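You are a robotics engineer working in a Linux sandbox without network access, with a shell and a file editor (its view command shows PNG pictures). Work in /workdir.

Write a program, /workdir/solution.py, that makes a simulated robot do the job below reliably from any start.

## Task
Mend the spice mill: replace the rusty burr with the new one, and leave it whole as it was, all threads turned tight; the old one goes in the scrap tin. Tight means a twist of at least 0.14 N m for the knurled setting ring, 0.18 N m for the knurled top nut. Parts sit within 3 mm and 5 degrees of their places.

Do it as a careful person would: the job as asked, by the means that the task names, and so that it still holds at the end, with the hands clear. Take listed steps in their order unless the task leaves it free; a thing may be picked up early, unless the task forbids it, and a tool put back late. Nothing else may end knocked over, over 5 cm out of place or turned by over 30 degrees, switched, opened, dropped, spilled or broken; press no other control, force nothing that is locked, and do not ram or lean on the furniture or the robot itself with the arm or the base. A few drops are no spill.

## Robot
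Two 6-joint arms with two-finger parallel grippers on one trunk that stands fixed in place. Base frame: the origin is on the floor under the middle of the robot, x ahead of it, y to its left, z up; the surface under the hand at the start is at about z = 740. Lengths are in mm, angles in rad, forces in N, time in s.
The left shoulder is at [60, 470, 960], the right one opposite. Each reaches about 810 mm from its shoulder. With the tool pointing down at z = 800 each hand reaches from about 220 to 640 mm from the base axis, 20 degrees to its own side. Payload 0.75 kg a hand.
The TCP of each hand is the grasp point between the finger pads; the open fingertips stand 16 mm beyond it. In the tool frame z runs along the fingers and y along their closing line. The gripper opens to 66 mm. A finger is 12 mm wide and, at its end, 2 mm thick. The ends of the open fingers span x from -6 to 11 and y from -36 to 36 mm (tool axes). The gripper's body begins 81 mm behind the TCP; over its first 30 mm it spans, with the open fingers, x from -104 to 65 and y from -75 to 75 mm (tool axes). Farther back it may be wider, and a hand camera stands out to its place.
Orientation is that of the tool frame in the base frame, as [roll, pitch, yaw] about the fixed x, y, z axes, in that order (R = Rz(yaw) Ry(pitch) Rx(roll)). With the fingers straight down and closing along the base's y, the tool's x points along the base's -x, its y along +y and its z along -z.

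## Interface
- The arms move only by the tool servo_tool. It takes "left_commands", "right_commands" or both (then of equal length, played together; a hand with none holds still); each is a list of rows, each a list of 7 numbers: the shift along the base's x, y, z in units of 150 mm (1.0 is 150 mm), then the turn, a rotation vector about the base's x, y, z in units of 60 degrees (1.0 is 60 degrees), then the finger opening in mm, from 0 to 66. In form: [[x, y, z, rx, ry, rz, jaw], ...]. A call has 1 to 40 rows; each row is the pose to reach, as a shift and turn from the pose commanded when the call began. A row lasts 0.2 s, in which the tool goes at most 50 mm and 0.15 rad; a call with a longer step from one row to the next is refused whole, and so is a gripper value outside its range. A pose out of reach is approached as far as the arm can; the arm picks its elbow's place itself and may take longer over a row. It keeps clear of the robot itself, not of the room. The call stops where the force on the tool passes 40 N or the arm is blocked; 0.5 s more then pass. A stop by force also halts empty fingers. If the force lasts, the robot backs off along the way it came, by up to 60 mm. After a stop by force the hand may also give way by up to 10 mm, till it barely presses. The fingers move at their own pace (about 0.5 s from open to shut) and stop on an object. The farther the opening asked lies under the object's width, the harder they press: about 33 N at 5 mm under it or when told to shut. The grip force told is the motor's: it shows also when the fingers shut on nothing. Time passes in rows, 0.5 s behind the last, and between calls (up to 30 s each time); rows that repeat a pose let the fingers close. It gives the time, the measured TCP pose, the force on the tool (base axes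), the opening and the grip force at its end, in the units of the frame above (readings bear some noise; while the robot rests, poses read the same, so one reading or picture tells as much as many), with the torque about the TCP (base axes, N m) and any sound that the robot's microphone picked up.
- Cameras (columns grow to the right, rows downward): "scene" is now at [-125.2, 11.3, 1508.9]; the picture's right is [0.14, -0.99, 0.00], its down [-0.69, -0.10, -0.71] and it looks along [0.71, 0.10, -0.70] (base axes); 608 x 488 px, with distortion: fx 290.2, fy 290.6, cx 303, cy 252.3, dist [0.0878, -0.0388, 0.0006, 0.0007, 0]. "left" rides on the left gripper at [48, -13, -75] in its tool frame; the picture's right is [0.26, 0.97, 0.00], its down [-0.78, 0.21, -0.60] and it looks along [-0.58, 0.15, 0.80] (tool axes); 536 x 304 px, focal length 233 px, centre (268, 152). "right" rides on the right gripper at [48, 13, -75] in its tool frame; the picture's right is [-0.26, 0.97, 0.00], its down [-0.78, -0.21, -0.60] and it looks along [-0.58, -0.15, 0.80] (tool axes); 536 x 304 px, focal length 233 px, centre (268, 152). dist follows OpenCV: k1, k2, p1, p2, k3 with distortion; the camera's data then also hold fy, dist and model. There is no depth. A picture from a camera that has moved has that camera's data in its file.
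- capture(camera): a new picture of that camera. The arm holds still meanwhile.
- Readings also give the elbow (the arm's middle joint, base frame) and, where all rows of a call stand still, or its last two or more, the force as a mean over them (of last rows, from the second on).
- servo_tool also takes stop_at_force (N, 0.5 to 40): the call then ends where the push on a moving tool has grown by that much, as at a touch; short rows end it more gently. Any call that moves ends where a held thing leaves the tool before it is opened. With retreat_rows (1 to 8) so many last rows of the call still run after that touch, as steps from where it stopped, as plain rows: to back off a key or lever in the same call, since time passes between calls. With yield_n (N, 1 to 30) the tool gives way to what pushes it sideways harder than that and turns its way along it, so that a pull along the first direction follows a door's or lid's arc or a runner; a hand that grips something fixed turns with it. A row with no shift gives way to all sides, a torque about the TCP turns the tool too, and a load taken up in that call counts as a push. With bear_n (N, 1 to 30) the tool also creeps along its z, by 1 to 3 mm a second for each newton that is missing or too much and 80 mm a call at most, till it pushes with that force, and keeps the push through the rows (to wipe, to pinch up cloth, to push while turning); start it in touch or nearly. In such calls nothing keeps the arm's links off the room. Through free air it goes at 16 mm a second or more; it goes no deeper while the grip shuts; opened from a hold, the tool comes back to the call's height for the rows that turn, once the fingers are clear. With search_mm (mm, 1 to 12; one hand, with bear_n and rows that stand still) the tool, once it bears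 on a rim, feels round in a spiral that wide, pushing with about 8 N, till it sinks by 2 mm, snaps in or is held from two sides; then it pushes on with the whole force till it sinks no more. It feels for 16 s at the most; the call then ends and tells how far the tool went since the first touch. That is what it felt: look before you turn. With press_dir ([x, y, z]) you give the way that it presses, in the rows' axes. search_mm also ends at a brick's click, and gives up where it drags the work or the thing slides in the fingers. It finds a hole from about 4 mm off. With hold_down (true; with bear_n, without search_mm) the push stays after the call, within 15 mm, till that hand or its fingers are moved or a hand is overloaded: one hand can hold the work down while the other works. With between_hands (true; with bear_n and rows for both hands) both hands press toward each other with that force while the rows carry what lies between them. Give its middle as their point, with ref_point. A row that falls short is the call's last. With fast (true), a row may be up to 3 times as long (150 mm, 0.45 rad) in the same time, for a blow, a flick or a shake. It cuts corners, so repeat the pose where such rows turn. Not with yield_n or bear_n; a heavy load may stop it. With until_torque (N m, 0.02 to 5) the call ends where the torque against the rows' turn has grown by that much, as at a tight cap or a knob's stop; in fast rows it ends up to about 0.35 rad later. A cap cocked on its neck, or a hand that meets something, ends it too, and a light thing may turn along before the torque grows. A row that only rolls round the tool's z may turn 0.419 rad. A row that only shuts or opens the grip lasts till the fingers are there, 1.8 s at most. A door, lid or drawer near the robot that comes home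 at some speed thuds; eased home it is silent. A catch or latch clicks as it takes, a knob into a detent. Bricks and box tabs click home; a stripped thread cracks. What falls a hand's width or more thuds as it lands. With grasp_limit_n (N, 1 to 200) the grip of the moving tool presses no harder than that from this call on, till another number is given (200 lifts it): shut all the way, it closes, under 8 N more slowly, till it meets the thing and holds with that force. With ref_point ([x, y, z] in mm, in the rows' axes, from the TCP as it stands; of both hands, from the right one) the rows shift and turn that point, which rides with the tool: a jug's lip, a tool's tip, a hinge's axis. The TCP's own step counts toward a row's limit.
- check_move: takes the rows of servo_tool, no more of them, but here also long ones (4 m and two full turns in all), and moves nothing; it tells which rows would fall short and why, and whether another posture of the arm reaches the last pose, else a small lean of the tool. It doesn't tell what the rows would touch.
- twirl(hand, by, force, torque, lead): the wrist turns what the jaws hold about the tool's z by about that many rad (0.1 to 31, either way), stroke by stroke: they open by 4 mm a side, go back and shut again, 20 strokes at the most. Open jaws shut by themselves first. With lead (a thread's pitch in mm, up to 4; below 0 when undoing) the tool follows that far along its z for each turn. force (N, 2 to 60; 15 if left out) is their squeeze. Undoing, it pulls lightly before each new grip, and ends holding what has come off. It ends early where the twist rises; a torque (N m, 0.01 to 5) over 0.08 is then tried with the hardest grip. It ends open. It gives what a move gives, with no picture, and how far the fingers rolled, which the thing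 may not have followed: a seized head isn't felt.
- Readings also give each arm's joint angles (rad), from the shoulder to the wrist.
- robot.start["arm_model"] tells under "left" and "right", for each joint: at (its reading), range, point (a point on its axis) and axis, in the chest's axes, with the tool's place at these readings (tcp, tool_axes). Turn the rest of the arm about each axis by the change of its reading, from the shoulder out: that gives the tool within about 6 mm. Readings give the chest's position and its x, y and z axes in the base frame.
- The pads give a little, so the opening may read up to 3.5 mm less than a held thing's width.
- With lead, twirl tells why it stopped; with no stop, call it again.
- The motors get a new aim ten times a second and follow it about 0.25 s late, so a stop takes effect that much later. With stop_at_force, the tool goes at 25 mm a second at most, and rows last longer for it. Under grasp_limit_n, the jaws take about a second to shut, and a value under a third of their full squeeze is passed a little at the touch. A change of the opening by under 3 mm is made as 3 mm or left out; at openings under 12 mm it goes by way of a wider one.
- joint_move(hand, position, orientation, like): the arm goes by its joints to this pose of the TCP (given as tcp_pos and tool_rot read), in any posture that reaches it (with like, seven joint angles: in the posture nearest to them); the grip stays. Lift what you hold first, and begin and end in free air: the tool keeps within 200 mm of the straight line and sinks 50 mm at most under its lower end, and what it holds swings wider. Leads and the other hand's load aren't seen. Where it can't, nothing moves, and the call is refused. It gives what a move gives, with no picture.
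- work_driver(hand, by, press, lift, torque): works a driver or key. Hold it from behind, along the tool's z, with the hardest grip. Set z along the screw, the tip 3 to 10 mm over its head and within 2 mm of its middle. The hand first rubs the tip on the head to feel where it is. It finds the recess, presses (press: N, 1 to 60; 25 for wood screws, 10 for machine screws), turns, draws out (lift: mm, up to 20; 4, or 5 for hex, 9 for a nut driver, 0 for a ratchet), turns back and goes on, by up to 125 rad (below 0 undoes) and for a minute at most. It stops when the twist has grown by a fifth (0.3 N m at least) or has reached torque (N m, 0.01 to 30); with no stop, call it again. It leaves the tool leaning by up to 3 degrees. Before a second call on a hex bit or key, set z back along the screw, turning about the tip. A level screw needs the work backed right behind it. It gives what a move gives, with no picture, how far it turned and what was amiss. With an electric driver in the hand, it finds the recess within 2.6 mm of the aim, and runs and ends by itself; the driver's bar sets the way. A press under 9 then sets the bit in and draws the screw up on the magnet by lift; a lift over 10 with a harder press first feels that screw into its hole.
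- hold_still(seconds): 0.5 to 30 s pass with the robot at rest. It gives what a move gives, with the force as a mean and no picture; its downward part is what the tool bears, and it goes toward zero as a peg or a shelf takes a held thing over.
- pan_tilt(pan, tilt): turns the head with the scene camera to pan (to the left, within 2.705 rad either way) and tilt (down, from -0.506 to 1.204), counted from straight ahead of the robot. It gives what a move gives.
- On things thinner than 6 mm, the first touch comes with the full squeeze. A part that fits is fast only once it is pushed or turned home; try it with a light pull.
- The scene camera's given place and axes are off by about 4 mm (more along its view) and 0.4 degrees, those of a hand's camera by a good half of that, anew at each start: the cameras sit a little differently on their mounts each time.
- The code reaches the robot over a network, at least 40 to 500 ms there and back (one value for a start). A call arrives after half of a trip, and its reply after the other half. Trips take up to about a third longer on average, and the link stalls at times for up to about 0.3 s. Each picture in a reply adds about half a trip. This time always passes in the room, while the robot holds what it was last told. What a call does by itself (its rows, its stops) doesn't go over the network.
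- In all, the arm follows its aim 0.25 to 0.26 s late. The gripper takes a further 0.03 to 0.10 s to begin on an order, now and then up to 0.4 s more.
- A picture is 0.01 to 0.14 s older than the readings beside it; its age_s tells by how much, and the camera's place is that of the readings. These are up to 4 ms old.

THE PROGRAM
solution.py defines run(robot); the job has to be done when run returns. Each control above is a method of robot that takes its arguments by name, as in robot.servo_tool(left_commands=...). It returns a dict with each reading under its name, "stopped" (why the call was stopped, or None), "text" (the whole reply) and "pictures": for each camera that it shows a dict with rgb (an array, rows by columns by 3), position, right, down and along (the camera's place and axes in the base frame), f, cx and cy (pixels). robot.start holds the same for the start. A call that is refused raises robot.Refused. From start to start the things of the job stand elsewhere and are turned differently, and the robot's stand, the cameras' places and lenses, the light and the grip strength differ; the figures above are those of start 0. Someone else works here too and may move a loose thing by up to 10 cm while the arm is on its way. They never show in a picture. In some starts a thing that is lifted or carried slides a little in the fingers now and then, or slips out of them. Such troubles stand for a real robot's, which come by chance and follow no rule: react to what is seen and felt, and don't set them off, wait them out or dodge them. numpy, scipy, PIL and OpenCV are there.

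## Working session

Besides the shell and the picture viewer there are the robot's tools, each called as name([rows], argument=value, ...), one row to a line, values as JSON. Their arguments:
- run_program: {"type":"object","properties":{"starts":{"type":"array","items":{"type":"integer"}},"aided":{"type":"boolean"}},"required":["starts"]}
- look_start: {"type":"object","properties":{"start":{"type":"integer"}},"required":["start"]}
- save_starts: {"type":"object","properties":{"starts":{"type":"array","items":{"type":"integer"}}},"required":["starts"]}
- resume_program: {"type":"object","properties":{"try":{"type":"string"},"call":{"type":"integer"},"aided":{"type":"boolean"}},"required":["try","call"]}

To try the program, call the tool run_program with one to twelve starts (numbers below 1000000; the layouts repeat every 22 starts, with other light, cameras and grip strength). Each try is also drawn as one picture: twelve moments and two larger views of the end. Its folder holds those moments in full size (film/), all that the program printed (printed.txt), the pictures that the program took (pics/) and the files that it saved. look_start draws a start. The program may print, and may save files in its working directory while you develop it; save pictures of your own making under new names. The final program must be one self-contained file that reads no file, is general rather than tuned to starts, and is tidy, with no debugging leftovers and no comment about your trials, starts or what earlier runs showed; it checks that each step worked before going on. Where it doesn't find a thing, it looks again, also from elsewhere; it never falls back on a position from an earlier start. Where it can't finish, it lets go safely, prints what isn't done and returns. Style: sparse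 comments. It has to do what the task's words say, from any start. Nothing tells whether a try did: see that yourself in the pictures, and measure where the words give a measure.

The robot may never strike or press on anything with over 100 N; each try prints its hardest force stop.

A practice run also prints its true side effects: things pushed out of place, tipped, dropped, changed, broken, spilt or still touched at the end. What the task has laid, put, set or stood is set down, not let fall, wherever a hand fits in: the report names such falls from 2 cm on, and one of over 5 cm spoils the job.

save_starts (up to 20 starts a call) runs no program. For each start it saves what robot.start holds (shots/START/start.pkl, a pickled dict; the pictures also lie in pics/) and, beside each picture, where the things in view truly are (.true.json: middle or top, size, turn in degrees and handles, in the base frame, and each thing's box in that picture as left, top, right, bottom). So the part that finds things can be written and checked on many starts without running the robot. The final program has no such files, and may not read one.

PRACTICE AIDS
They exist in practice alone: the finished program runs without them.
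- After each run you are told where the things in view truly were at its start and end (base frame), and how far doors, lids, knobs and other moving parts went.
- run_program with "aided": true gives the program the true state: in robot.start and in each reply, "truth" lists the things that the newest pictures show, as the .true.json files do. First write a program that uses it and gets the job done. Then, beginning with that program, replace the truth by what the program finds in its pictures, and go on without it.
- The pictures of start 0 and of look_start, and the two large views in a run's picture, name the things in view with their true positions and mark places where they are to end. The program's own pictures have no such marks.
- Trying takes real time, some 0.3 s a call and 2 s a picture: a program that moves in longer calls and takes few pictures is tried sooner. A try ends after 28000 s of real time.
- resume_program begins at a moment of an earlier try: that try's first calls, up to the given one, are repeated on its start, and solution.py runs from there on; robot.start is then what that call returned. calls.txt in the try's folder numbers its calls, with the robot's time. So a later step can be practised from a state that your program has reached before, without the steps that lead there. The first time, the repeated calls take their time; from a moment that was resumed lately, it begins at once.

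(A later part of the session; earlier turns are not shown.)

```bash
cd /workdir; ls; ls src; wc -l src/*.py; cat src/build.py; cat src/geometry.py src/vision.py
```

```text
__pycache__
arm.py
dev.py
errfit.py
lab.py
lab2.py
mkdata.py
mont.py
old
pics
plot.py
pmodels.py
runs
sfm.py
shapefit.py
shapes.py
shots
solution.py
src
start0
t1.py
t10.py
t2.py
t3.py
t4.py
t5.py
t6.py
t7.py
t8.py
t9.py
tmp
vis.py
_end.py
_m1.py
_m2.py
_m3.py
_m4.py
_r.py
_slips.py
_smoke.py
_t1.py
_t2.py
_t3.py
_t4.py
_t5.py
_t6.py
_t7.py
_t8.py
_t9.py
_v.py
_v2.py
_y1.py
_y2.py
_y3.py
_y4.py
_y5.py
_y6.py
_y7.py
_z1.py
arm.py
bench.py
build.py
devkit.py
devtail.py
exp1.py
exp2.py
geometry.py
job.py
lg.sh
replay.py
test_scene.py
things.py
vf.py
vision.py
vp.py
     5 src/_end.py
    19 src/_m1.py
     9 src/_m2.py
    10 src/_m3.py
    24 src/_m4.py
    12 src/_r.py
    19 src/_slips.py
     9 src/_smoke.py
     6 src/_t1.py
    25 src/_t2.py
    10 src/_t3.py
    58 src/_t4.py
    14 src/_t5.py
    19 src/_t6.py
    22 src/_t7.py
    14 src/_t8.py
    17 src/_t9.py
    11 src/_v.py
     8 src/_v2.py
    12 src/_y1.py
     8 src/_y2.py
    24 src/_y3.py
    25 src/_y4.py
     8 src/_y5.py
    19 src/_y6.py
    16 src/_y7.py
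    19 src/_z1.py
   353 src/arm.py
   283 src/bench.py
    19 src/build.py
    28 src/devkit.py
   143 src/devtail.py
    35 src/exp1.py
    17 src/exp2.py
    94 src/geometry.py
   485 src/job.py
    14 src/replay.py
    12 src/test_scene.py
   118 src/things.py
    21 src/vf.py
   242 src/vision.py
     7 src/vp.py
  2313 total
import re,sys
ORDER=['geometry','vision','things','arm','bench','job']
def source():
    out=[]
    for name in ORDER:
        t=open(f'/workdir/src/{name}.py').read()
        if name!='geometry':
            t=re.sub(r'^from \w+ import \*\n','',t,count=1)
        out.append(t.strip('\n'))
    text=out[0]
    for t in out[1:]: text+='\n\n\n'+t
    return text+'\n'
if __name__=='__main__':
    text=source()
    if len(sys.argv)>1:
        text+='\n\n'+open('/workdir/src/devtail.py').read()
        for a in sys.argv[2:]: text+='\n'+a+'\n'
    open('/workdir/solution.py','w').write(text)
    compile(text,'solution.py','exec'); print(len(text.split('\n')),'lines')
"""Mends the spice mill: the left arm strips and rebuilds it, the right arm brings and removes the burrs."""
from collections import Counter
from contextlib import suppress
from dataclasses import dataclass, replace
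from itertools import islice, product

import cv2
import numpy as np
from numpy.linalg import inv, norm
from scipy.linalg import block_diag

TABLE, HERE = 740, np.eye(4)


class Trouble(Exception):
    """A step did not work."""


def rot(v):
    return cv2.Rodrigues(np.asarray(v, float))[0]


def rotvec(R):
    s = np.array([R[2, 1] - R[1, 2], R[0, 2] - R[2, 0], R[1, 0] - R[0, 1]]) / 2
    angle = np.arctan2(norm(s), (np.trace(R) - 1) / 2)
    if angle > 3:
        return cv2.Rodrigues(R)[0].ravel()
    return s * (angle / norm(s) if angle > 1e-9 else 1)


def pose(p=(0, 0, 0), R=None):
    T = np.eye(4)
    T[:3, 3] = p
    if R is not None:
        T[:3, :3] = R
    return T


def framed(position, axes):
    u, _, v = np.linalg.svd(np.transpose(axes))
    return pose(position, u @ v)


def upright(x, y, z, yaw=0.0):
    return pose((x, y, z), rot((0, 0, yaw)))


def moved(T, dx=0.0, dy=0.0, dz=0.0):
    return pose(T[:3, 3] + (dx, dy, dz), T[:3, :3])


def turned(T, v, about):
    return pose(about) @ pose(R=rot(v)) @ pose(-np.asarray(about)) @ T


def twist(v):
    return pose(v[:3], rot(v[3:]))


def untwist(T):
    return np.r_[T[:3, 3], rotvec(T[:3, :3])]


def gap(T, goal):
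    return np.r_[goal[:3, 3] - T[:3, 3], rotvec(goal[:3, :3] @ T[:3, :3].T)]


def apart(A, B):
    return norm(A[:2, 3] - B[:2, 3])


def apply(T, X):
    return np.asarray(X) @ T[:3, :3].T + T[:3, 3]


def unit(v):
    return v / np.maximum(norm(v, axis=-1, keepdims=True), 1e-9)


def wrap(angle, period=2 * np.pi):
    return (angle + period / 2) % period - period / 2


def yaw_of(T):
    return np.arctan2(T[1, 0], T[0, 0])


def tilt_of(T):
    return np.arccos(np.clip(T[2, 2], -1, 1))


def jacobian(f, x, step=1e-4):
    base = f(x)
    return np.transpose([f(x + step * e) - base for e in np.eye(len(x))]) / step
from geometry import *


def tone(rgb):
    """Log brightness and two log colour ratios, whose steps hardly depend on the light."""
    f = np.log(np.asarray(rgb, np.float32) + 20)
    return f @ np.float32([[.3, 2.5, 0], [.5, -2.5, 1.5], [.2, 0, -1.5]])


WOOD, GREEN, CREAM, BRASS, STEEL, BLACK, RUST, TAN, RED, SLATE, UNKNOWN = range(11)
TONES = tone([(115, 78, 58), (36, 54, 43), (165, 155, 135), (130, 100, 40), (150, 148, 143),
              (16, 15, 15), (68, 36, 28), (255, 225, 160), (160, 35, 32), (36, 35, 35), (0, 0, 0)]) * (0.85, 0.5, 0.55)


class Shape:
    """Turned profiles, as x offset and points (r, z, material from there on), and boxes."""

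    def __init__(self, profiles=(), boxes=()):
        bands = [(*a[:2], *b[:2], x, a[2]) for x, points in profiles for a, b in zip(points, points[1:])]
        self.bands = np.array(bands, float).reshape(-1, 6)
        self.boxes = np.array(boxes, float).reshape(-1, 7)
        self.corners = self.edges((0, 0, 1e4), 6)[0]

    def cast(self, eye, rays):
        depths, materials = [np.full((1, len(rays)), np.inf)], [[UNKNOWN]]
        with np.errstate(all='ignore'):
            r0, z0, r1, z1, x, m = self.bands.T[:, :, None]
            dr, dz, ox, oy = r1 - r0, z1 - z0, eye[0] - x, eye[1]
            u, v, w = rays.T
            k0, k1 = r0 * dz + dr * (eye[2] - z0), dr * w
            a = dz ** 2 * (u * u + v * v) - k1 ** 2
            b = dz ** 2 * (ox * u + oy * v) - k0 * k1
            c = dz ** 2 * (ox * ox + oy * oy) - k0 ** 2
            root = np.sqrt(np.where(dz == 0, 0, b * b - a * c))
            for t in ((-b - root) / a, (-b + root) / a):
                r, z = np.hypot(ox + t * u, oy + t * v) - r0, eye[2] + t * w - z0
                along, off = r * dr + z * dz, r * dz - z * dr
                hit = (along >= 0) & (along <= dr ** 2 + dz ** 2) & (abs(off) < 1e-3) & (t > 0)
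                depths.append(np.where(hit, t, np.inf))
                materials.append(m[:, 0])
            lo = (self.boxes[:, None, 0:6:2] - eye) / rays
            hi = (self.boxes[:, None, 1:6:2] - eye) / rays
            near, far = np.minimum(lo, hi).max(2), np.maximum(lo, hi).min(2)
            depths.append(np.where((near < far) & (near > 0), near, np.inf))
            materials.append(self.boxes[:, 6])
        depths = np.vstack(depths)
        return depths.min(0), np.concatenate(materials)[depths.argmin(0)].astype(int)

    def edges(self, eye, step):
        """Points and tangents of all creases, and of the silhouette as seen from eye."""
        points, tangents = [np.zeros((0, 3))], [np.zeros((0, 3))]

        def line(a, b):
            n = int(norm(b - a) / step + 0.6)
            points.append(a + (np.arange(n)[:, None] + 0.5) / max(n, 1) * (b - a))
            tangents.append(np.tile(unit(b - a), (n, 1)))

        for r, z, x in sorted({(r, z, b[4]) for b in self.bands for r, z in (b[:2], b[2:4]) if r > 0}):
            t = np.linspace(0, 2 * np.pi, int(2 * np.pi * r / step) + 4, endpoint=False)
            points.append(np.c_[x + r * np.cos(t), r * np.sin(t), z + 0 * t])
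            tangents.append(np.c_[-np.sin(t), np.cos(t), 0 * t])
        for r0, z0, r1, z1, x, _ in self.bands[self.bands[:, 1] != self.bands[:, 3]]:
            c = (r0 + (r1 - r0) * (eye[2] - z0) / (z1 - z0)) / max(np.hypot(eye[0] - x, eye[1]), 1e-6)
            if abs(c) < 1:
                for t in np.arctan2(eye[1], eye[0] - x) + np.arccos(c) * np.array([-1, 1]):
                    line(*(np.array([x + r * np.cos(t), r * np.sin(t), z]) for r, z in ((r0, z0), (r1, z1))))
        for box in self.boxes:
            corners = np.array([(x, y, z) for x in box[0:2] for y in box[2:4] for z in box[4:6]])
            for i, bit in np.ndindex(8, 3):
                if not i >> bit & 1:
                    line(corners[i], corners[i | 1 << bit])
        return np.vstack(points), np.vstack(tangents)


def placed(model, T):
    """A model is a list of shapes with their poses."""
    return [(shape, T @ at) for shape, at in model]


class Picture:
    def __init__(self, data):
        self.rgb, self.f, self.centre = data['rgb'], data['f'], np.array([data['cx'], data['cy']])
        self.size = np.array(self.rgb.shape[1::-1])
        self.camera = framed(data['position'], [data['right'], data['down'], data['along']])
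        self.hidden = np.zeros(self.rgb.shape[:2], np.uint8)
        if 'dist' in data:
            lens, ideal = (np.array([[self.f, 0, data['cx']], [0, fy, data['cy']], [0, 0, 1]])
                           for fy in (data.get('fy', self.f), self.f))
            self.rgb = cv2.undistort(self.rgb, lens, np.array(data['dist']), None, ideal)
        self.tones = tone(cv2.GaussianBlur(self.rgb.astype(np.float32), (0, 0), 0.7))

    def project(self, X):
        return X[..., :2] / np.maximum(X[..., 2:], 1) * self.f + self.centre

    def rays(self, uv):
        return unit(np.c_[(uv - self.centre) / self.f, np.ones(len(uv))])

    def sample(self, uv):
        return cv2.remap(self.tones, np.float32(uv), None, cv2.INTER_LINEAR, borderMode=cv2.BORDER_REPLICATE)

    def hide(self, X):
        """Masks what lies within the hull of these points (camera's frame)."""
        uv = self.project(np.maximum(X, (-np.inf, -np.inf, 5)))
        hull = cv2.fillConvexPoly(0 * self.hidden, cv2.convexHull(np.int32(np.round(uv))), 1)
        self.hidden |= cv2.dilate(hull, np.ones((7, 7), np.uint8))

    def clear(self, uv):
        ij = np.clip(np.round(uv), 0, self.size - 1).astype(int)
        return np.all((uv > 2) & (uv < self.size - 3), -1) & (self.hidden[ij[..., 1], ij[..., 0]] == 0)


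def cast(things, rays):
    depth, material = np.full(len(rays), np.inf), np.full(len(rays), WOOD)
    for shape, T in things:
        d, m = shape.cast(inv(T)[:3, 3], rays @ T[:3, :3])
        material = np.where(d < depth, m, material)
        depth = np.minimum(d, depth)
    return depth, material


def outline(pic, model, T, others, spacing=3, masked=True):
    """Visible points of the model (at T in the camera's frame) where two materials meet in the picture."""
    step = max(1.0, norm(apply(T, model[-1][1][:3, 3])) * spacing / pic.f)
    edges = [(at, *shape.edges(inv(T @ at)[:3, 3], step)) for shape, at in model]
    X = np.vstack([apply(at, points) for at, points, _ in edges])
    ahead = np.vstack([apply(at, points + 0.1 * tangents) for at, points, tangents in edges])
    uv = pic.project(apply(T, X))
    normal = unit(pic.project(apply(T, ahead)) - uv)[:, ::-1] * (1, -1)
    keep = (apply(T, X)[:, 2] > 20) & (pic.clear(uv) if masked else True)
    things = placed(model, T) + list(others)
    X, uv, normal = X[keep], uv[keep], normal[keep]
    (da, a), (db, b) = (cast(things, pic.rays(uv + side * normal)) for side in (-0.15, 0.15))
    keep = (a != b) & (a != UNKNOWN) & (b != UNKNOWN) & (np.minimum(da, db) > norm(apply(T, X), axis=1) - 5)
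    X, uv, normal, a, b = X[keep], uv[keep], normal[keep], a[keep], b[keep]
    far_a, far_b = (cast(things, pic.rays(uv + side * normal))[1] for side in (-1.5, 1.5))
    keep = (a == far_a) & (b == far_b) & (norm(TONES[b] - TONES[a], axis=1) > 0.25)
    return X[keep], uv[keep], normal[keep], TONES[b[keep]] - TONES[a[keep]]


def find_edges(pic, uv, normal, contrast, reach):
    """Offsets along the normals to the best steps of the expected kind, and which of them are real."""
    s = np.arange(-reach - 1.5, reach + 2, 0.5)
    probe = uv[:, None] + s[:, None] * normal[:, None]
    profile = np.einsum('nsc,nc->ns', pic.sample(probe), unit(contrast))
    slope = (profile[:, 4:] - profile[:, :-4]) / norm(contrast, axis=1)[:, None]
    s = s[2:-2]
    peak = (slope[:, 1:-1] >= slope[:, :-2]) & (slope[:, 1:-1] > slope[:, 2:]) & pic.clear(probe[:, 3:-3])
    score = np.where(peak, np.minimum(slope[:, 1:-1], 0.6), 0) * np.exp(-0.7 * (s[1:-1] / reach) ** 2)
    i, k = np.arange(len(uv)), score.argmax(1) + 1
    left, top, right = slope[i, k - 1], slope[i, k], slope[i, k + 1]
    shift = s[k] + 0.25 * (right - left) / np.maximum(2 * top - left - right, 1e-6)
    return shift, (score.max(1) > 0) & (top > 0.12)


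def likeness(step, contrast):
    """How well steps of tone match the expected ones, from about -0.3 to 1."""
    size = norm(contrast, axis=-1)
    along = (step * contrast).sum(-1) / size ** 2
    astray = norm(step - along[..., None] * contrast, axis=-1) / size
    return np.clip(2 * along - astray, -0.3, 1)


@dataclass
class Fit:
    pose: np.ndarray
    info: np.ndarray
    count: int
    share: float
    likeness: float


def refine(pic, model, T, spread, others=(), reaches=(6, 4, 3, 2)):
    """Fits the model's pose to the picture's edges; spread is the covariance of a twist of T."""
    x, prior = np.zeros(6), inv(spread)
    for reach in reaches:
        now = T @ twist(x)
        X, uv, normal, contrast = outline(pic, model, now, others)
        if len(X) < 10:
            return None
        shift, real = find_edges(pic, uv, normal, contrast, reach)
        Y = apply(now, X)
        pull = np.c_[normal, -(normal * Y[:, :2]).sum(1) / Y[:, 2]] * pic.f / Y[:, 2:] @ now[:3, :3]
        J, step = np.c_[pull, np.cross(X, pull)], np.zeros(6)
        for scale in (reach, reach / 2, reach / 3, reach / 4):
            weight = real / (1 + ((shift - J @ step) / max(scale, 0.8)) ** 2) ** 2
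            info = J.T @ (weight[:, None] * J)
            step = np.linalg.solve(info + prior, J.T @ (weight * shift) - prior @ x)
        x = untwist(twist(x) @ twist(step))
    sides = pic.sample(uv[:, None] + ((J @ step)[:, None] + (-1.5, 1.5))[..., None] * normal[:, None])
    share = np.mean(real & (abs(shift - J @ step) < 1.2))
    return Fit(T @ twist(x), info, len(X), share, likeness(sides[:, 1] - sides[:, 0], contrast).mean())


def scan(pic, model, T, radius, yaws=(0,), others=()):
    """The best few poses of the model within radius of T, shifted and turned on the table (base frame)."""
    view = inv(pic.camera)
    distance = norm(T[:3, 3] - pic.camera[:3, 3])
    step, tile = 2.2 * distance / pic.f, min(0.4 * distance, 2 * radius)
    count = int(np.ceil(2 * radius / tile - 0.01))
    centres, inner = (np.arange(count) - (count - 1) / 2) * tile, np.arange(-tile / 2, tile / 2 + step / 2, step)
    shifts = np.array([(dx, dy, 0) for dx in inner for dy in inner])
    found = []
    for cx, cy, yaw in product(centres, centres, yaws):
        centre = turned(moved(T, cx, cy), (0, 0, yaw), T[:3, 3] + (cx, cy, 0))
        X, _, normal, contrast = outline(pic, model, view @ centre, others, masked=False)
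        if len(X) < 10:
            continue
        some = np.linspace(0, len(X) - 1, min(len(X), 150)).astype(int)
        uv = pic.project(apply(view, apply(centre, X[some]) + shifts[:, None]))
        scores = likeness(pic.sample(uv + 1.8 * normal[some]) - pic.sample(uv - 1.8 * normal[some]), contrast[some])
        clear = pic.clear(uv)
        scores = (scores * clear).sum(1) / (clear.sum(1) + 0.25 * len(some))
        found.append((scores.max(), moved(centre, *shifts[scores.argmax()])))
    return [T for _, T in sorted(found, key=lambda entry: -entry[0])[:3]]


def best_of(fits):
    return max(filter(None, fits), key=lambda fit: fit.likeness, default=None)


def best_fit(pic, model, T, spread, radius, swing, others=(), reaches=(6, 4, 3, 2)):
    """Searches within radius of T (base frame) and turned by up to swing; the turn is then searched again on the spot."""
    def yaws(step):
        return np.linspace(-swing, swing, 2 * int(swing / step + 0.6) + 1) * (swing > 0.4 * step)

    fit = best_of(refine(pic, model, inv(pic.camera) @ start, spread, others, reaches)
                  for start in scan(pic, model, T, radius, yaws(0.3), others))
    if fit and swing > 0.1:
        spot = fit.pose @ upright(0, 0, 0, yaw_of(T) - yaw_of(pic.camera @ fit.pose))
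        other = best_of(refine(pic, model, spot @ upright(0, 0, 0, yaw), spread, others, (3,)) for yaw in yaws(0.08))
        fit = best_of((fit, other and refine(pic, model, other.pose, spread, others, reaches)))
    return fit


def bare_table(pic, cell=5):
    """Points of the table in front of the robot, and how far each is from anything that is not bare wood."""
    x, y = np.meshgrid(np.arange(270, 800, cell), np.arange(-400, 700, cell))
    points = np.dstack([x, y, TABLE + 0 * x]).astype(float)
    uv = pic.project(apply(inv(pic.camera), points))
    odd = (pic.sample(uv) - np.median(pic.sample(uv), (0, 1))) * (0.35, 1, 1)
    bare = cv2.medianBlur(np.uint8((norm(odd, axis=-1) < 0.3) & pic.clear(uv)), 3)
    return points.reshape(-1, 3), cell * cv2.distanceTransform(bare, cv2.DIST_L2, 5).ravel()
```

```bash
cd /workdir; cat src/things.py src/arm.py
```

```text
from vision import *

# Heights above the table: the spindle's two steps and its tip, and the floor of the tray and the tin.
FLATS, SHOULDER, TIP, FLOOR = 150, 161, 172, 4


def lathe(*points):
    return 0, points


def tray_shape(length, width, height, taper, material, *extras):
    """An open box; its round corners are left out."""
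    x, y = length / 2, width / 2
    walls = [(taper - x, x - taper, taper - y, y - taper, 0, FLOOR), (-x, 3 - x, -y, y, FLOOR, height),
             (x - 3, x, -y, y, FLOOR, height), (-x, x, -y, 3 - y, FLOOR, height), (-x, x, y - 3, y, FLOOR, height)]
    corners = [(u - 5, u + 5, v - 5, v + 5, 0, height + 1, UNKNOWN) for u in (4 - x, x - 4) for v in (4 - y, y - 4)]
    return Shape(boxes=[(*wall, material) for wall in walls] + corners + list(extras))


def burr_shape(face, neck, cone):
    return Shape([lathe((0, 0, cone), (23, 0, cone), (23, 3, cone), (18.9, 12, cone), (12.5, 20, cone), (10.1, 20, neck),
                        (10.1, 34, face), (5.2, 34, BLACK), (5.2, 0, BLACK))])


def ring_shape(side, bore):
    return Shape([lathe((5.4, 0, side), (17.7, 0, side), (17.7, 12, BRASS), (5.4, 12, bore), (5.4, 0, bore))])


def nut_shape(side):
    return Shape([lathe((0, 0, side), (13, 0, side), (13, 11.9, STEEL), (10, 16.5, STEEL), (6.5, 18, STEEL),
                        (0, 18.5, STEEL))])


def crank_shape(face, side, low=0):
    knob = (-80, ((6, low + 4, UNKNOWN), (12, low + 12, UNKNOWN), (12, 31, UNKNOWN), (0, 34, UNKNOWN)))
    return Shape([lathe((0, 0, side), (10.8, 0, side), (10.8, 10.8, face), (6, 10.8, UNKNOWN), (0, 10.8, UNKNOWN)), knob],
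                 [(-87, -8, -6.3, 6.3, low, 3.8, face)])


def body_shape():
    return Shape([lathe((66, 0, GREEN), (66, 5.9, GREEN), (57, 12, GREEN), (43, 22, GREEN), (37, 36, GREEN),
                        (37, 58, GREEN), (42.2, 65, GREEN), (42.2, 68.3, GREEN), (32.2, 73, GREEN), (32.2, 87.2, GREEN),
                        (31.2, 88.3, GREEN), (27.5, 88.3, STEEL), (24.7, 88.3, BLACK), (24.7, 70, BLACK),
                        (5, 70, UNKNOWN), (5, SHOULDER, UNKNOWN), (3, SHOULDER, UNKNOWN), (3, TIP, UNKNOWN),
                        (0, TIP, UNKNOWN))], [(-13, 13, -70, -36, 14, 34, UNKNOWN)])


def hopper_shape():
    bowl = lathe((33, 7, CREAM), (33, 0, CREAM), (37.7, 0, CREAM), (39.8, 16, CREAM), (46.3, 28, CREAM),
                 (50.5, 38, CREAM), (51.3, 53.2, GREEN), (52, 54.5, GREEN), (51, 56, GREEN), (49.5, 54.4, CREAM),
                 (45, 36, CREAM), (33, 16, CREAM), (26.6, 9.6, CREAM), (26.6, 7, CREAM), (33, 7, CREAM))
    boss = lathe((0, 43, GREEN), (11.7, 43, GREEN), (11.7, 56, GREEN), (6, 56, UNKNOWN), (0, 56, UNKNOWN))
    return Shape([bowl, boss], [(9, 49, -6.4, 6.4, 44, 55, GREEN), (-49, -9, -6.4, 6.4, 44, 55, GREEN)])


@dataclass(eq=False)
class Thing:
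    name: str
    shape: Shape
    height: float
    radius: float
    period: float = 0       # the turn after which it looks the same; 0 if it is round
    middle: float = 0       # x of its middle, from its axis
    inside: np.ndarray = 0  # half the length and width of its floor
    fitted: Shape = None    # its looks on the mill, where bright metal mirrors other things
    seat: float = 0         # height of its foot on the mill
    bore: float = 0         # height of its bore's mouth above its foot
    grip: float = 0         # height of the TCP above its foot
    width: float = 0        # between the fingers
    berth: float = 0        # room that the hand needs between it and the rest of the mill
    lean: float = 0
    pitch: float = 0
    thread: float = 0
    torque: float = 0
    waist: tuple = None     # where a leaning hand can pinch it
    tipped: float = 0       # how far it lies from upright, about its y
    at: np.ndarray = None   # the pose of its shape when it lies so
    family: list = None     # the same part in each way that it can lie, upright first


def lying(part, tipped, height, shape=None, waist=None, spin=0.0):
    """Adds a way in which the part can lie, with its waist at this height."""
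    at = pose((0, 0, height), rot((0, tipped, 0)) @ rot((0, 0, spin))) @ pose(-np.array(waist or part.waist))
    part.family.append(replace(part, shape=shape or part.shape, height=apply(at, part.shape.corners)[:, 2].max(),
                               radius=part.radius - part.middle, period=2 * np.pi * (tipped < np.pi), middle=0, grip=45,
                               waist=(0, 0, height), tipped=tipped, at=at))


def burr(name, shape):
    return Thing(name, shape, 34, 23, seat=70, grip=39, width=19.5, berth=150, lean=0.2, waist=(0, 0, 28))


MILL = Thing('mill', body_shape(), 179.5, 66, 2 * np.pi)
TRAY = Thing('tray', tray_shape(100, 100, 12, 3, TAN), 34, 70, np.pi / 2, inside=np.array([47, 47]))
TIN = Thing('scrap tin', tray_shape(120, 110, 30, 1, RED, (-36, 36, -55.3, -55, 4, 27, CREAM)), 34, 80, 2 * np.pi,
            inside=np.array([57, 52]))
OLD_BURR = burr('rusty burr', burr_shape(RUST, RUST, RUST))
NEW_BURR = burr('new burr', burr_shape(STEEL, WOOD, UNKNOWN))
HOPPER = Thing('hopper', hopper_shape(), 56, 52, np.pi, seat=82, bore=43, grip=50, width=22.6, berth=160, waist=(0, 0, 46))
RING = Thing('setting ring', ring_shape(RUST, BLACK), 12, 18, fitted=ring_shape(BRASS, UNKNOWN), seat=138, grip=19,
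             width=34.7, berth=180, pitch=1.5, thread=5, torque=0.14, waist=(0, 0, 7))
CRANK = Thing('crank', crank_shape(SLATE, BLACK), 34, 52, 2 * np.pi, middle=-40, seat=150, grip=18.5, width=22, berth=180,
              waist=(0, 0, 6))
NUT = Thing('top nut', nut_shape(RUST), 18.5, 13, fitted=nut_shape(STEEL), seat=161, grip=18.5, width=24.6, berth=210,
            pitch=1, thread=6.3, torque=0.18, waist=(0, 0, 7))
HANDOVER = Thing('spot for handing over', Shape(), 0, 23)
DROOPING_CRANK = crank_shape(UNKNOWN, UNKNOWN, low=-16)
ON_TOP = HOPPER, RING, CRANK, NUT

for each in MILL, TRAY, TIN, HANDOVER, OLD_BURR, NEW_BURR, *ON_TOP:
    each.family, each.at = [each], HERE
for each in OLD_BURR, NEW_BURR:
    lying(each, 1.967, 11.6)
for each in -1, 1:
    lying(CRANK, np.pi / 2, 12, waist=(-80, 0, 22), spin=each * np.pi / 2)
lying(RING, np.pi / 2, 17.7)
lying(NUT, np.pi / 2, 13)
lying(NUT, np.pi, 11.5)
from things import *

DOWN = np.diag([-1.0, 1, -1])
OPEN, SLACK, FINGERTIP, TRANSIT = 66, 19, 16, TABLE + 202
ROW_UNITS = np.r_[[150] * 3, [np.pi / 3] * 3]
JOINTS = [0, 1, 3, 4, 5, 6]
FINGER = np.array([(10.5, 0, 15.5), (10.5, 2, 15.5), (-2, 0, 16), (25, 60, -42), (23, 18, -33), (-30, 1, -80),
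                   (-30, 60, -80), (22, 1, -60)])

# Boxes round the fingers, their links and the hand's body, as lower and upper corners in the tool's frame.
HAND = np.array([[(-6, -30, -33), (14, 30, 16)], [(-30, -85, -81), (25, 85, -33)], [(-104, -75, -260), (65, 75, -81)]])

# How far each joint trails its aim: by weight, by sliding friction, and before it breaks loose.
SAG = np.array([0, -0.0225, -0.012, 0.003, 0.0045, 0])
DRAG = np.array([0.0035, 0.0135, 0.008, 0.001, 0.0015, 0.005])
STICK = np.array([0.009, 0.020, 0.014, 0.006, 0.007, 0.012])
TRIMS = [3], [4], [3, 4], [3, 4, 5], [0, 3, 4], [1, 3, 4], [2, 3, 4], [0, 1, 3, 4, 5], [0, 2, 3, 4, 5], list(range(6))

# Unknown errors of the readings: the arm's base, its joints' zeros, the camera's mount, the flex under load.
ERROR_SPREAD = np.r_[[4] * 3, [0.008] * 3, [0.04] * 6, [3] * 3, [0.005] * 3, [0.015] * 2]
ERROR_DRIFT = np.r_[[0.5] * 3, [0.001] * 3, [0.001] * 6, [0.03] * 3, [0.0001] * 3, [0.001] * 2]


class Link:
    """Passes calls to the robot and keeps the arms' readings up to date."""

    def __init__(self, robot):
        self.robot, self.last, self.arms = robot, robot.start, []

    def call(self, name, **arguments):
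        try:
            reply = getattr(self.robot, name)(**arguments)
        except self.robot.Refused as refusal:
            raise Trouble(f'the robot refused a call ({refusal})') from refusal
        if 'left_tcp_pos' in reply:
            self.last = reply
            for arm in self.arms:
                arm.update()
        return reply

    def capture(self, camera):
        return Picture(self.call('capture', camera=camera)['pictures'][camera])


class Arm:
    """One arm: its chain, the errors of its readings, and moves that allow for its soft joints."""

    def __init__(self, link, side):
        self.link, self.side = link, side
        model, chest = link.robot.start['arm_model'][side], np.array(link.last['chest position'])
        self.home, self.limits, self.axes = (np.array(model[key])[JOINTS] for key in ('at', 'range', 'axis'))
        self.points, self.end = np.array(model['point'])[JOINTS] + chest, framed(model['tcp'] + chest, model['tool_axes'])
        self.signs = np.r_[[1] * 5, -np.sign(self.axes[5] @ self.end[:3, 2])]  # a positive roll undoes a thread
        self.home, self.axes = self.home * self.signs, unit(self.axes) * self.signs[:, None]
        self.jaw, self.held, self.grip, self.width, self.lean = OPEN, None, None, 0.0, 0.0
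        self.forget()
        self.update()
        self.aim = self.aim_for(self.q)
        self.mount = inv(self.read) @ Picture(link.robot.start['pictures'][side]).camera
        link.arms.append(self)

    def forget(self):
        self.errors, self.doubt = 0 * ERROR_SPREAD, np.diag(ERROR_SPREAD ** 2)

    def reading(self, name):
        return np.array(self.link.last[f'{self.side}_{name}'])

    def update(self):
        roll, pitch, yaw = self.reading('tool_rot')
        self.read = pose(self.reading('tcp_pos'), rot((0, 0, yaw)) @ rot((0, pitch, 0)) @ rot((roll, 0, 0)))
        self.q = self.solve(self.read, self.reading('joint angles')[JOINTS] * self.signs, stay=3e3)

    def chain(self, q):
        """The nominal tool pose, and each joint's axis and a point on it."""
        T, axes, points = np.eye(4), [], []
        for axis, point, angle in zip(self.axes, self.points, q - self.home):
            axes.append(T[:3, :3] @ axis)
            points.append(apply(T, point))
            R = rot(axis * angle)
            T = T @ pose(point - R @ point, R)
        return T @ self.end, np.array(axes), np.array(points)

    def nominal(self, q):
        return self.chain(q)[0]

    def solve(self, goal, q, stay=0.01):
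        scale, start = np.array([1, 1, 1, 200, 200, 200]), q
        for _ in range(30):
            T, axes, points = self.chain(q)
            J = np.c_[np.cross(axes, T[:3, 3] - points), axes] * scale
            step = np.linalg.solve(J @ J.T + (stay + 30) * np.eye(6), J @ (gap(T, goal) * scale) + stay * (start - q))
            q = q + step * 0.3 / max(abs(step).max(), 0.3)
            q[2] = max(q[2], 0.06)
            if abs(step).max() < 1e-5:
                break
        return q

    def levers(self, q):
        """Level distances of the wrist from the shoulder and the elbow, in half metres."""
        T, _, points = self.chain(q)
        return norm((apply(T, (0, 0, -200)) - points[1:3])[:, :2], axis=1) / 500

    def offsets(self, q, errors):
        return errors[6:12] + np.r_[0, errors[18:] * (self.levers(q) - (1, 0.5)), 0, 0, 0]

    def forward(self, q, errors=None):
        errors = self.errors if errors is None else errors
        return twist(errors[:6]) @ self.nominal(q + self.offsets(q, errors))

    def inverse(self, goal, q):
        for _ in range(2):
            offsets = self.offsets(q, self.errors)
            q = self.solve(inv(twist(self.errors[:6])) @ goal, q + offsets) - offsets
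        return q

    @property
    def tool(self):
        return self.forward(self.q)

    @property
    def lens(self):
        return self.mount @ twist(self.errors[12:18])

    def camera(self, q, errors):
        return self.forward(q, errors) @ self.mount @ twist(errors[12:18])

    def learn_height(self, tip, z):
        """Takes in that the tool's point tip is now at this height."""
        J = jacobian(lambda errors: apply(self.forward(self.q, errors), tip), self.errors)[2]
        gain = self.doubt @ J / (J @ self.doubt @ J + 0.3 ** 2)
        self.errors = self.errors + gain * (z - apply(self.tool, tip)[2])
        self.doubt = self.doubt - np.outer(gain, J @ self.doubt)

    def bearing(self, point):
        return np.arctan2(point[1] - self.points[0, 1], point[0] - self.points[0, 0])

    def distance(self, points):
        return norm((points - self.points[0])[..., :2], axis=-1)

    def roll_of(self, T):
        return wrap(yaw_of(T @ pose(R=DOWN)) - self.bearing(T[:3, 3]))

    def reach(self, goal):
        """Joint angles for the tool's pose, or None. A nearly straight wrist would make its other two joints swing."""
        q = self.inverse(goal, np.array([self.bearing(goal[:3, 3]) * self.axes[0, 2], 0.4, 1.3, 0, 1.4, self.roll_of(goal)]))
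        spare = np.minimum(q - self.limits[:, 0], self.limits[:, 1] - q).min()
        if norm(gap(self.forward(q), goal)[:3]) < 0.5 and spare > 0.04 and q[2] > 0.25 and q[4] > 0.35:
            return q

    def stance(self, point, lean=0.0, roll=0.0, tip=(0, 0, 0)):
        """Joint angles that put the tool's point tip there, leaning outward as nearly as asked as the arm allows."""
        for change in sorted(np.arange(20, -12, -1) * 0.05, key=abs):
            R = rot((0, 0, self.bearing(point))) @ rot((0, -lean - change, 0)) @ rot((0, 0, np.clip(roll, -2.9, 2.9))) @ DOWN
            q = self.reach(pose(point - R @ tip, R))
            if q is not None:
                return q
        raise Trouble(f'the {self.side} arm does not reach {np.round(point)}')

    def lean_of(self, q):
        return np.arccos(np.clip(-self.forward(q)[2, 2], -1, 1))

    def raised(self, q, dz):
        return self.inverse(moved(self.forward(q), dz=dz), q)

    def look(self):
        pic = self.link.capture(self.side)
        pic.q = self.solve(pic.camera @ inv(self.mount), self.q, stay=3e3)
        pic.camera = self.camera(pic.q, self.errors)
        finger = FINGER + (0, self.reading('opening') / 2 + 0.8 * bool(self.held), 0)
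        for side in (1, -1):
            pic.hide(apply(inv(self.lens), finger * (1, side, 1)))
        return pic

    def load(self, q):
        return np.array([1, 0.15 + 0.85 * self.levers(q)[0], 1, 1, 1, 1])

    def aim_for(self, q, way=0):
        return q + (SAG + way * DRAG) * self.load(q)

    def anchor(self):
        """A joint move on the spot, after which the commanded pose is known exactly."""
        aim = self.aim_for(self.q)
        T = self.nominal(aim)
        angles = np.array([np.arctan2(T[2, 1], T[2, 2]), -np.arcsin(T[2, 0]), yaw_of(T)])
        self.link.call('joint_move', hand=self.side, position=T[:3, 3].tolist(), orientation=angles.tolist(),
                       like=self.reading('joint angles').tolist())
        self.aim = aim

    def send(self, aims, jaw=None, **options):
        """Sends joint aims as rows and then sets the fingers; tells whether none of the options' stops came."""
        steps = []
        for last, aim in zip([self.aim] + aims, aims):
            way = gap(self.nominal(last), self.nominal(aim))
            bend = abs(aim - last)[:5].max()
            parts = int(max(norm(way[:3]) / 44, norm(way[3:]) / (0.14 if bend else 0.39), bend / 0.2)) + 1
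            steps += [(step, self.jaw) for step in np.linspace(last, aim, parts + 1)[1:]]
        if jaw not in (None, self.jaw):
            steps.append((aims[-1], jaw))
        while steps:
            now, steps, origin = steps[:40], steps[40:], self.nominal(self.aim)
            rows = [(gap(origin, self.nominal(aim)) / ROW_UNITS).tolist() + [float(width)] for aim, width in now]
            self.reply = reply = self.link.call('servo_tool', **{f'{self.side}_commands': rows}, **options)
            (self.aim, self.jaw), stop = now[-1], reply['stopped']
            if stop or 'bear_n' in options or 'out of reach' in reply['text']:
                self.anchor()
            if self.has_dropped():
                raise Trouble(f'the {self.held.name} left the fingers')
            if stop and not options:
                raise Trouble(f'the {self.side} arm was stopped ({stop})')
            if stop:
                return False
        return True

    def has_dropped(self):
        return self.held and self.reading('opening') < self.width - 7

    def relax(self, jaw=None):
        """Takes the strain off the joints, then sets the fingers."""
        self.send([self.aim_for(self.q)], jaw)

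    def hold(self, thing, place, lean):
        self.held, self.grip, self.width, self.lean = thing, inv(self.tool) @ place, self.reading('opening'), lean
        self.grip[1, 3] = 0

    def let_go(self):
        self.held = None
        self.relax(min(OPEN, self.reading('opening') + SLACK))

    def roll(self, angle, step=0.38, **options):
        angles = np.linspace(self.aim[5], angle, int(abs(angle - self.aim[5]) / step) + 2)[1:]
        return self.send([np.r_[self.aim[:5], angle] for angle in angles], **options)

    def go(self, goal, speed=160, jaw=None):
        """Moves in a straight line, each joint aimed beyond by its sag and its friction."""
        ends = np.array([self.q, goal])
        start, end = (self.forward(np.r_[q[:5], 0]) for q in ends)
        way, spin = gap(start, end), goal[5] - self.q[5]
        count = int(max(norm(way[:3]) / (speed * 0.2), (norm(way[3:]) + abs(spin)) / 0.13)) + 1
        path, aims, plain = [self.q], [], np.r_[self.q[:5], 0]
        for share in np.linspace(0, 1, count + 1)[1:]:
            plain = self.inverse(pose(start[:3, 3] + way[:3] * share, rot(way[3:] * share) @ start[:3, :3]), plain)
            path.append(plain + np.r_[[0] * 5, ends[0, 5] + spin * share])
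            aims.append(self.aim_for(path[-1], np.clip((path[-1] - path[-2]) / 0.002, -1, 1)))
        self.send(aims + aims[-1:], jaw)

    def meets(self, goal, speed=25):
        """Goes down to the goal; tells whether something holds the tool back."""
        self.go(goal, speed)
        lag = self.tool[2, 3] - self.forward(goal)[2, 3]
        return lag > 0.5 and lag + self.reading('ft_force')[2] > 9

    def lower(self, goal, depth):
        """Goes to the goal and on down in small steps, till something bears the tool."""
        return any(self.meets(self.raised(goal, -dz)) for dz in np.arange(0, depth, 3.5))

    def overhead(self, q, level):
        """The stance above q, as like it as can be, in which the fingers and their load stay above the level."""
        T = self.forward(q)
        rise = level + (self.held.grip if self.held else FINGERTIP) - T[2, 3]
        if rise < 4:
            return q
        T = moved(T, dz=rise)
        plain = self.stance(T[:3, 3], 0, self.roll_of(T))
        turn = gap(T, self.forward(plain))[3:]
        stances = (self.reach(turned(T, share * turn, T[:3, 3])) for share in np.arange(0, 1, 0.1))
        return next((above for above in stances if above is not None), plain)

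    def rise(self, level=TRANSIT):
        above = self.overhead(self.q, level)
        if above is not self.q:
            self.go(above)

    def travel(self, goal, level=TRANSIT, jaw=None):
        """Goes up to the level, across, and down to the goal."""
        self.rise(level)
        above = self.overhead(goal, level)
        if abs(above[5] - self.q[5]) > 1.5 and not self.held:
            self.roll(above[5])
        self.go(above, 200, jaw)
        if above is not goal:
            self.go(goal, 120)

    def settle(self, goal, tip=(0, 0, 0), across=1.0, along=1.5):
        """Brings the tool's point tip to its place, moving as few of the sticky big joints as will do."""
        target, scale = self.forward(goal) @ pose(tip), 1 / np.array([across, across, along, 0.015, 0.015, 0.025])

        def miss(q):
            return gap(self.forward(q) @ pose(tip), target) * scale

        extra = np.zeros(6)
        for patience in 1, 1, 1.2, 1.5, 2, 2.5:
            left = miss(self.q)
            if abs(left).max() < patience:
                break
            J = -jacobian(miss, self.q)
            for joints in TRIMS:
                step = np.zeros(6)
                step[joints] = np.linalg.lstsq(J[:, joints], left, rcond=None)[0]
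                if abs(left - J @ step).max() < 0.8:
                    break
            wanted, sense = goal if len(joints) == 6 else self.q + step, np.sign(step)
            aim = self.aim_for(wanted, sense) + extra
            kick = sense * np.maximum((STICK - DRAG) * self.load(self.q) - abs(step), 0)
            self.send([aim + kick, aim, aim])
            extra += abs(sense) * 0.35 * np.clip(wanted - self.q, -0.008, 0.008)


class Survey:
    """Sights of one thing at rest, from which its place and the errors of the arm's readings are fitted together."""

    def __init__(self, arm, place, drift, swing):
        self.arm, self.origin, self.sights, self.misfit = arm, place, [], 0
        self.x = self.prior = np.r_[arm.errors, np.zeros(6)]
        self.doubt = block_diag(arm.doubt + np.diag(ERROR_DRIFT ** 2), np.diag([drift, drift, 0.3, 0.001, 0.001, swing]) ** 2)
        self.root = np.linalg.cholesky(inv(self.doubt)).T

    @property
    def place(self):
        return self.origin @ twist(self.x[-6:])

    def seen(self, q, x):
        return inv(self.arm.camera(q, x[:-6])) @ self.origin @ twist(x[-6:])

    def expect(self, q):
        """The thing's pose in the camera's frame, and the covariance of its twist."""
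        T = self.seen(q, self.x)
        J = jacobian(lambda x: untwist(inv(T) @ self.seen(q, x)), self.x)
        return T, J @ self.doubt @ J.T + self.wobble(T)

    @staticmethod
    def wobble(T):
        shift = block_diag(T[:3, :3].T, T[:3, :3].T)
        shift[:3, 3:] = -T[:3, :3].T @ np.cross(np.eye(3), T[:3, 3])
        return shift @ np.diag(np.r_[[0.5] * 3, [0.0025] * 3] ** 2) @ shift.T + np.diag([0] * 5 + [0.02 ** 2])

    def add(self, q, fit):
        """Takes the sight in, unless it contradicts what is known."""
        weight = np.linalg.cholesky(inv(inv(fit.info + 1e-4 * np.eye(6)) + self.wobble(fit.pose))).T
        sights, x = self.sights + [(q, inv(fit.pose), weight)], self.x

        def misses(x):
            out = [weight @ untwist(back @ self.seen(q, x)) for q, back, weight in sights]
            return np.concatenate(out + [self.root @ (x - self.prior)])

        for _ in range(3):
            J = jacobian(misses, x)
            x = x - np.linalg.solve(J.T @ J, J.T @ misses(x))
        misfit = np.sum(misses(x) ** 2)
        if misfit > self.misfit + 100:
            return False
        self.sights, self.x, self.doubt, self.misfit = sights, x, inv(J.T @ J), misfit
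        self.arm.errors, self.arm.doubt = x[:-6], self.doubt[:-6, :-6]
        return True
```

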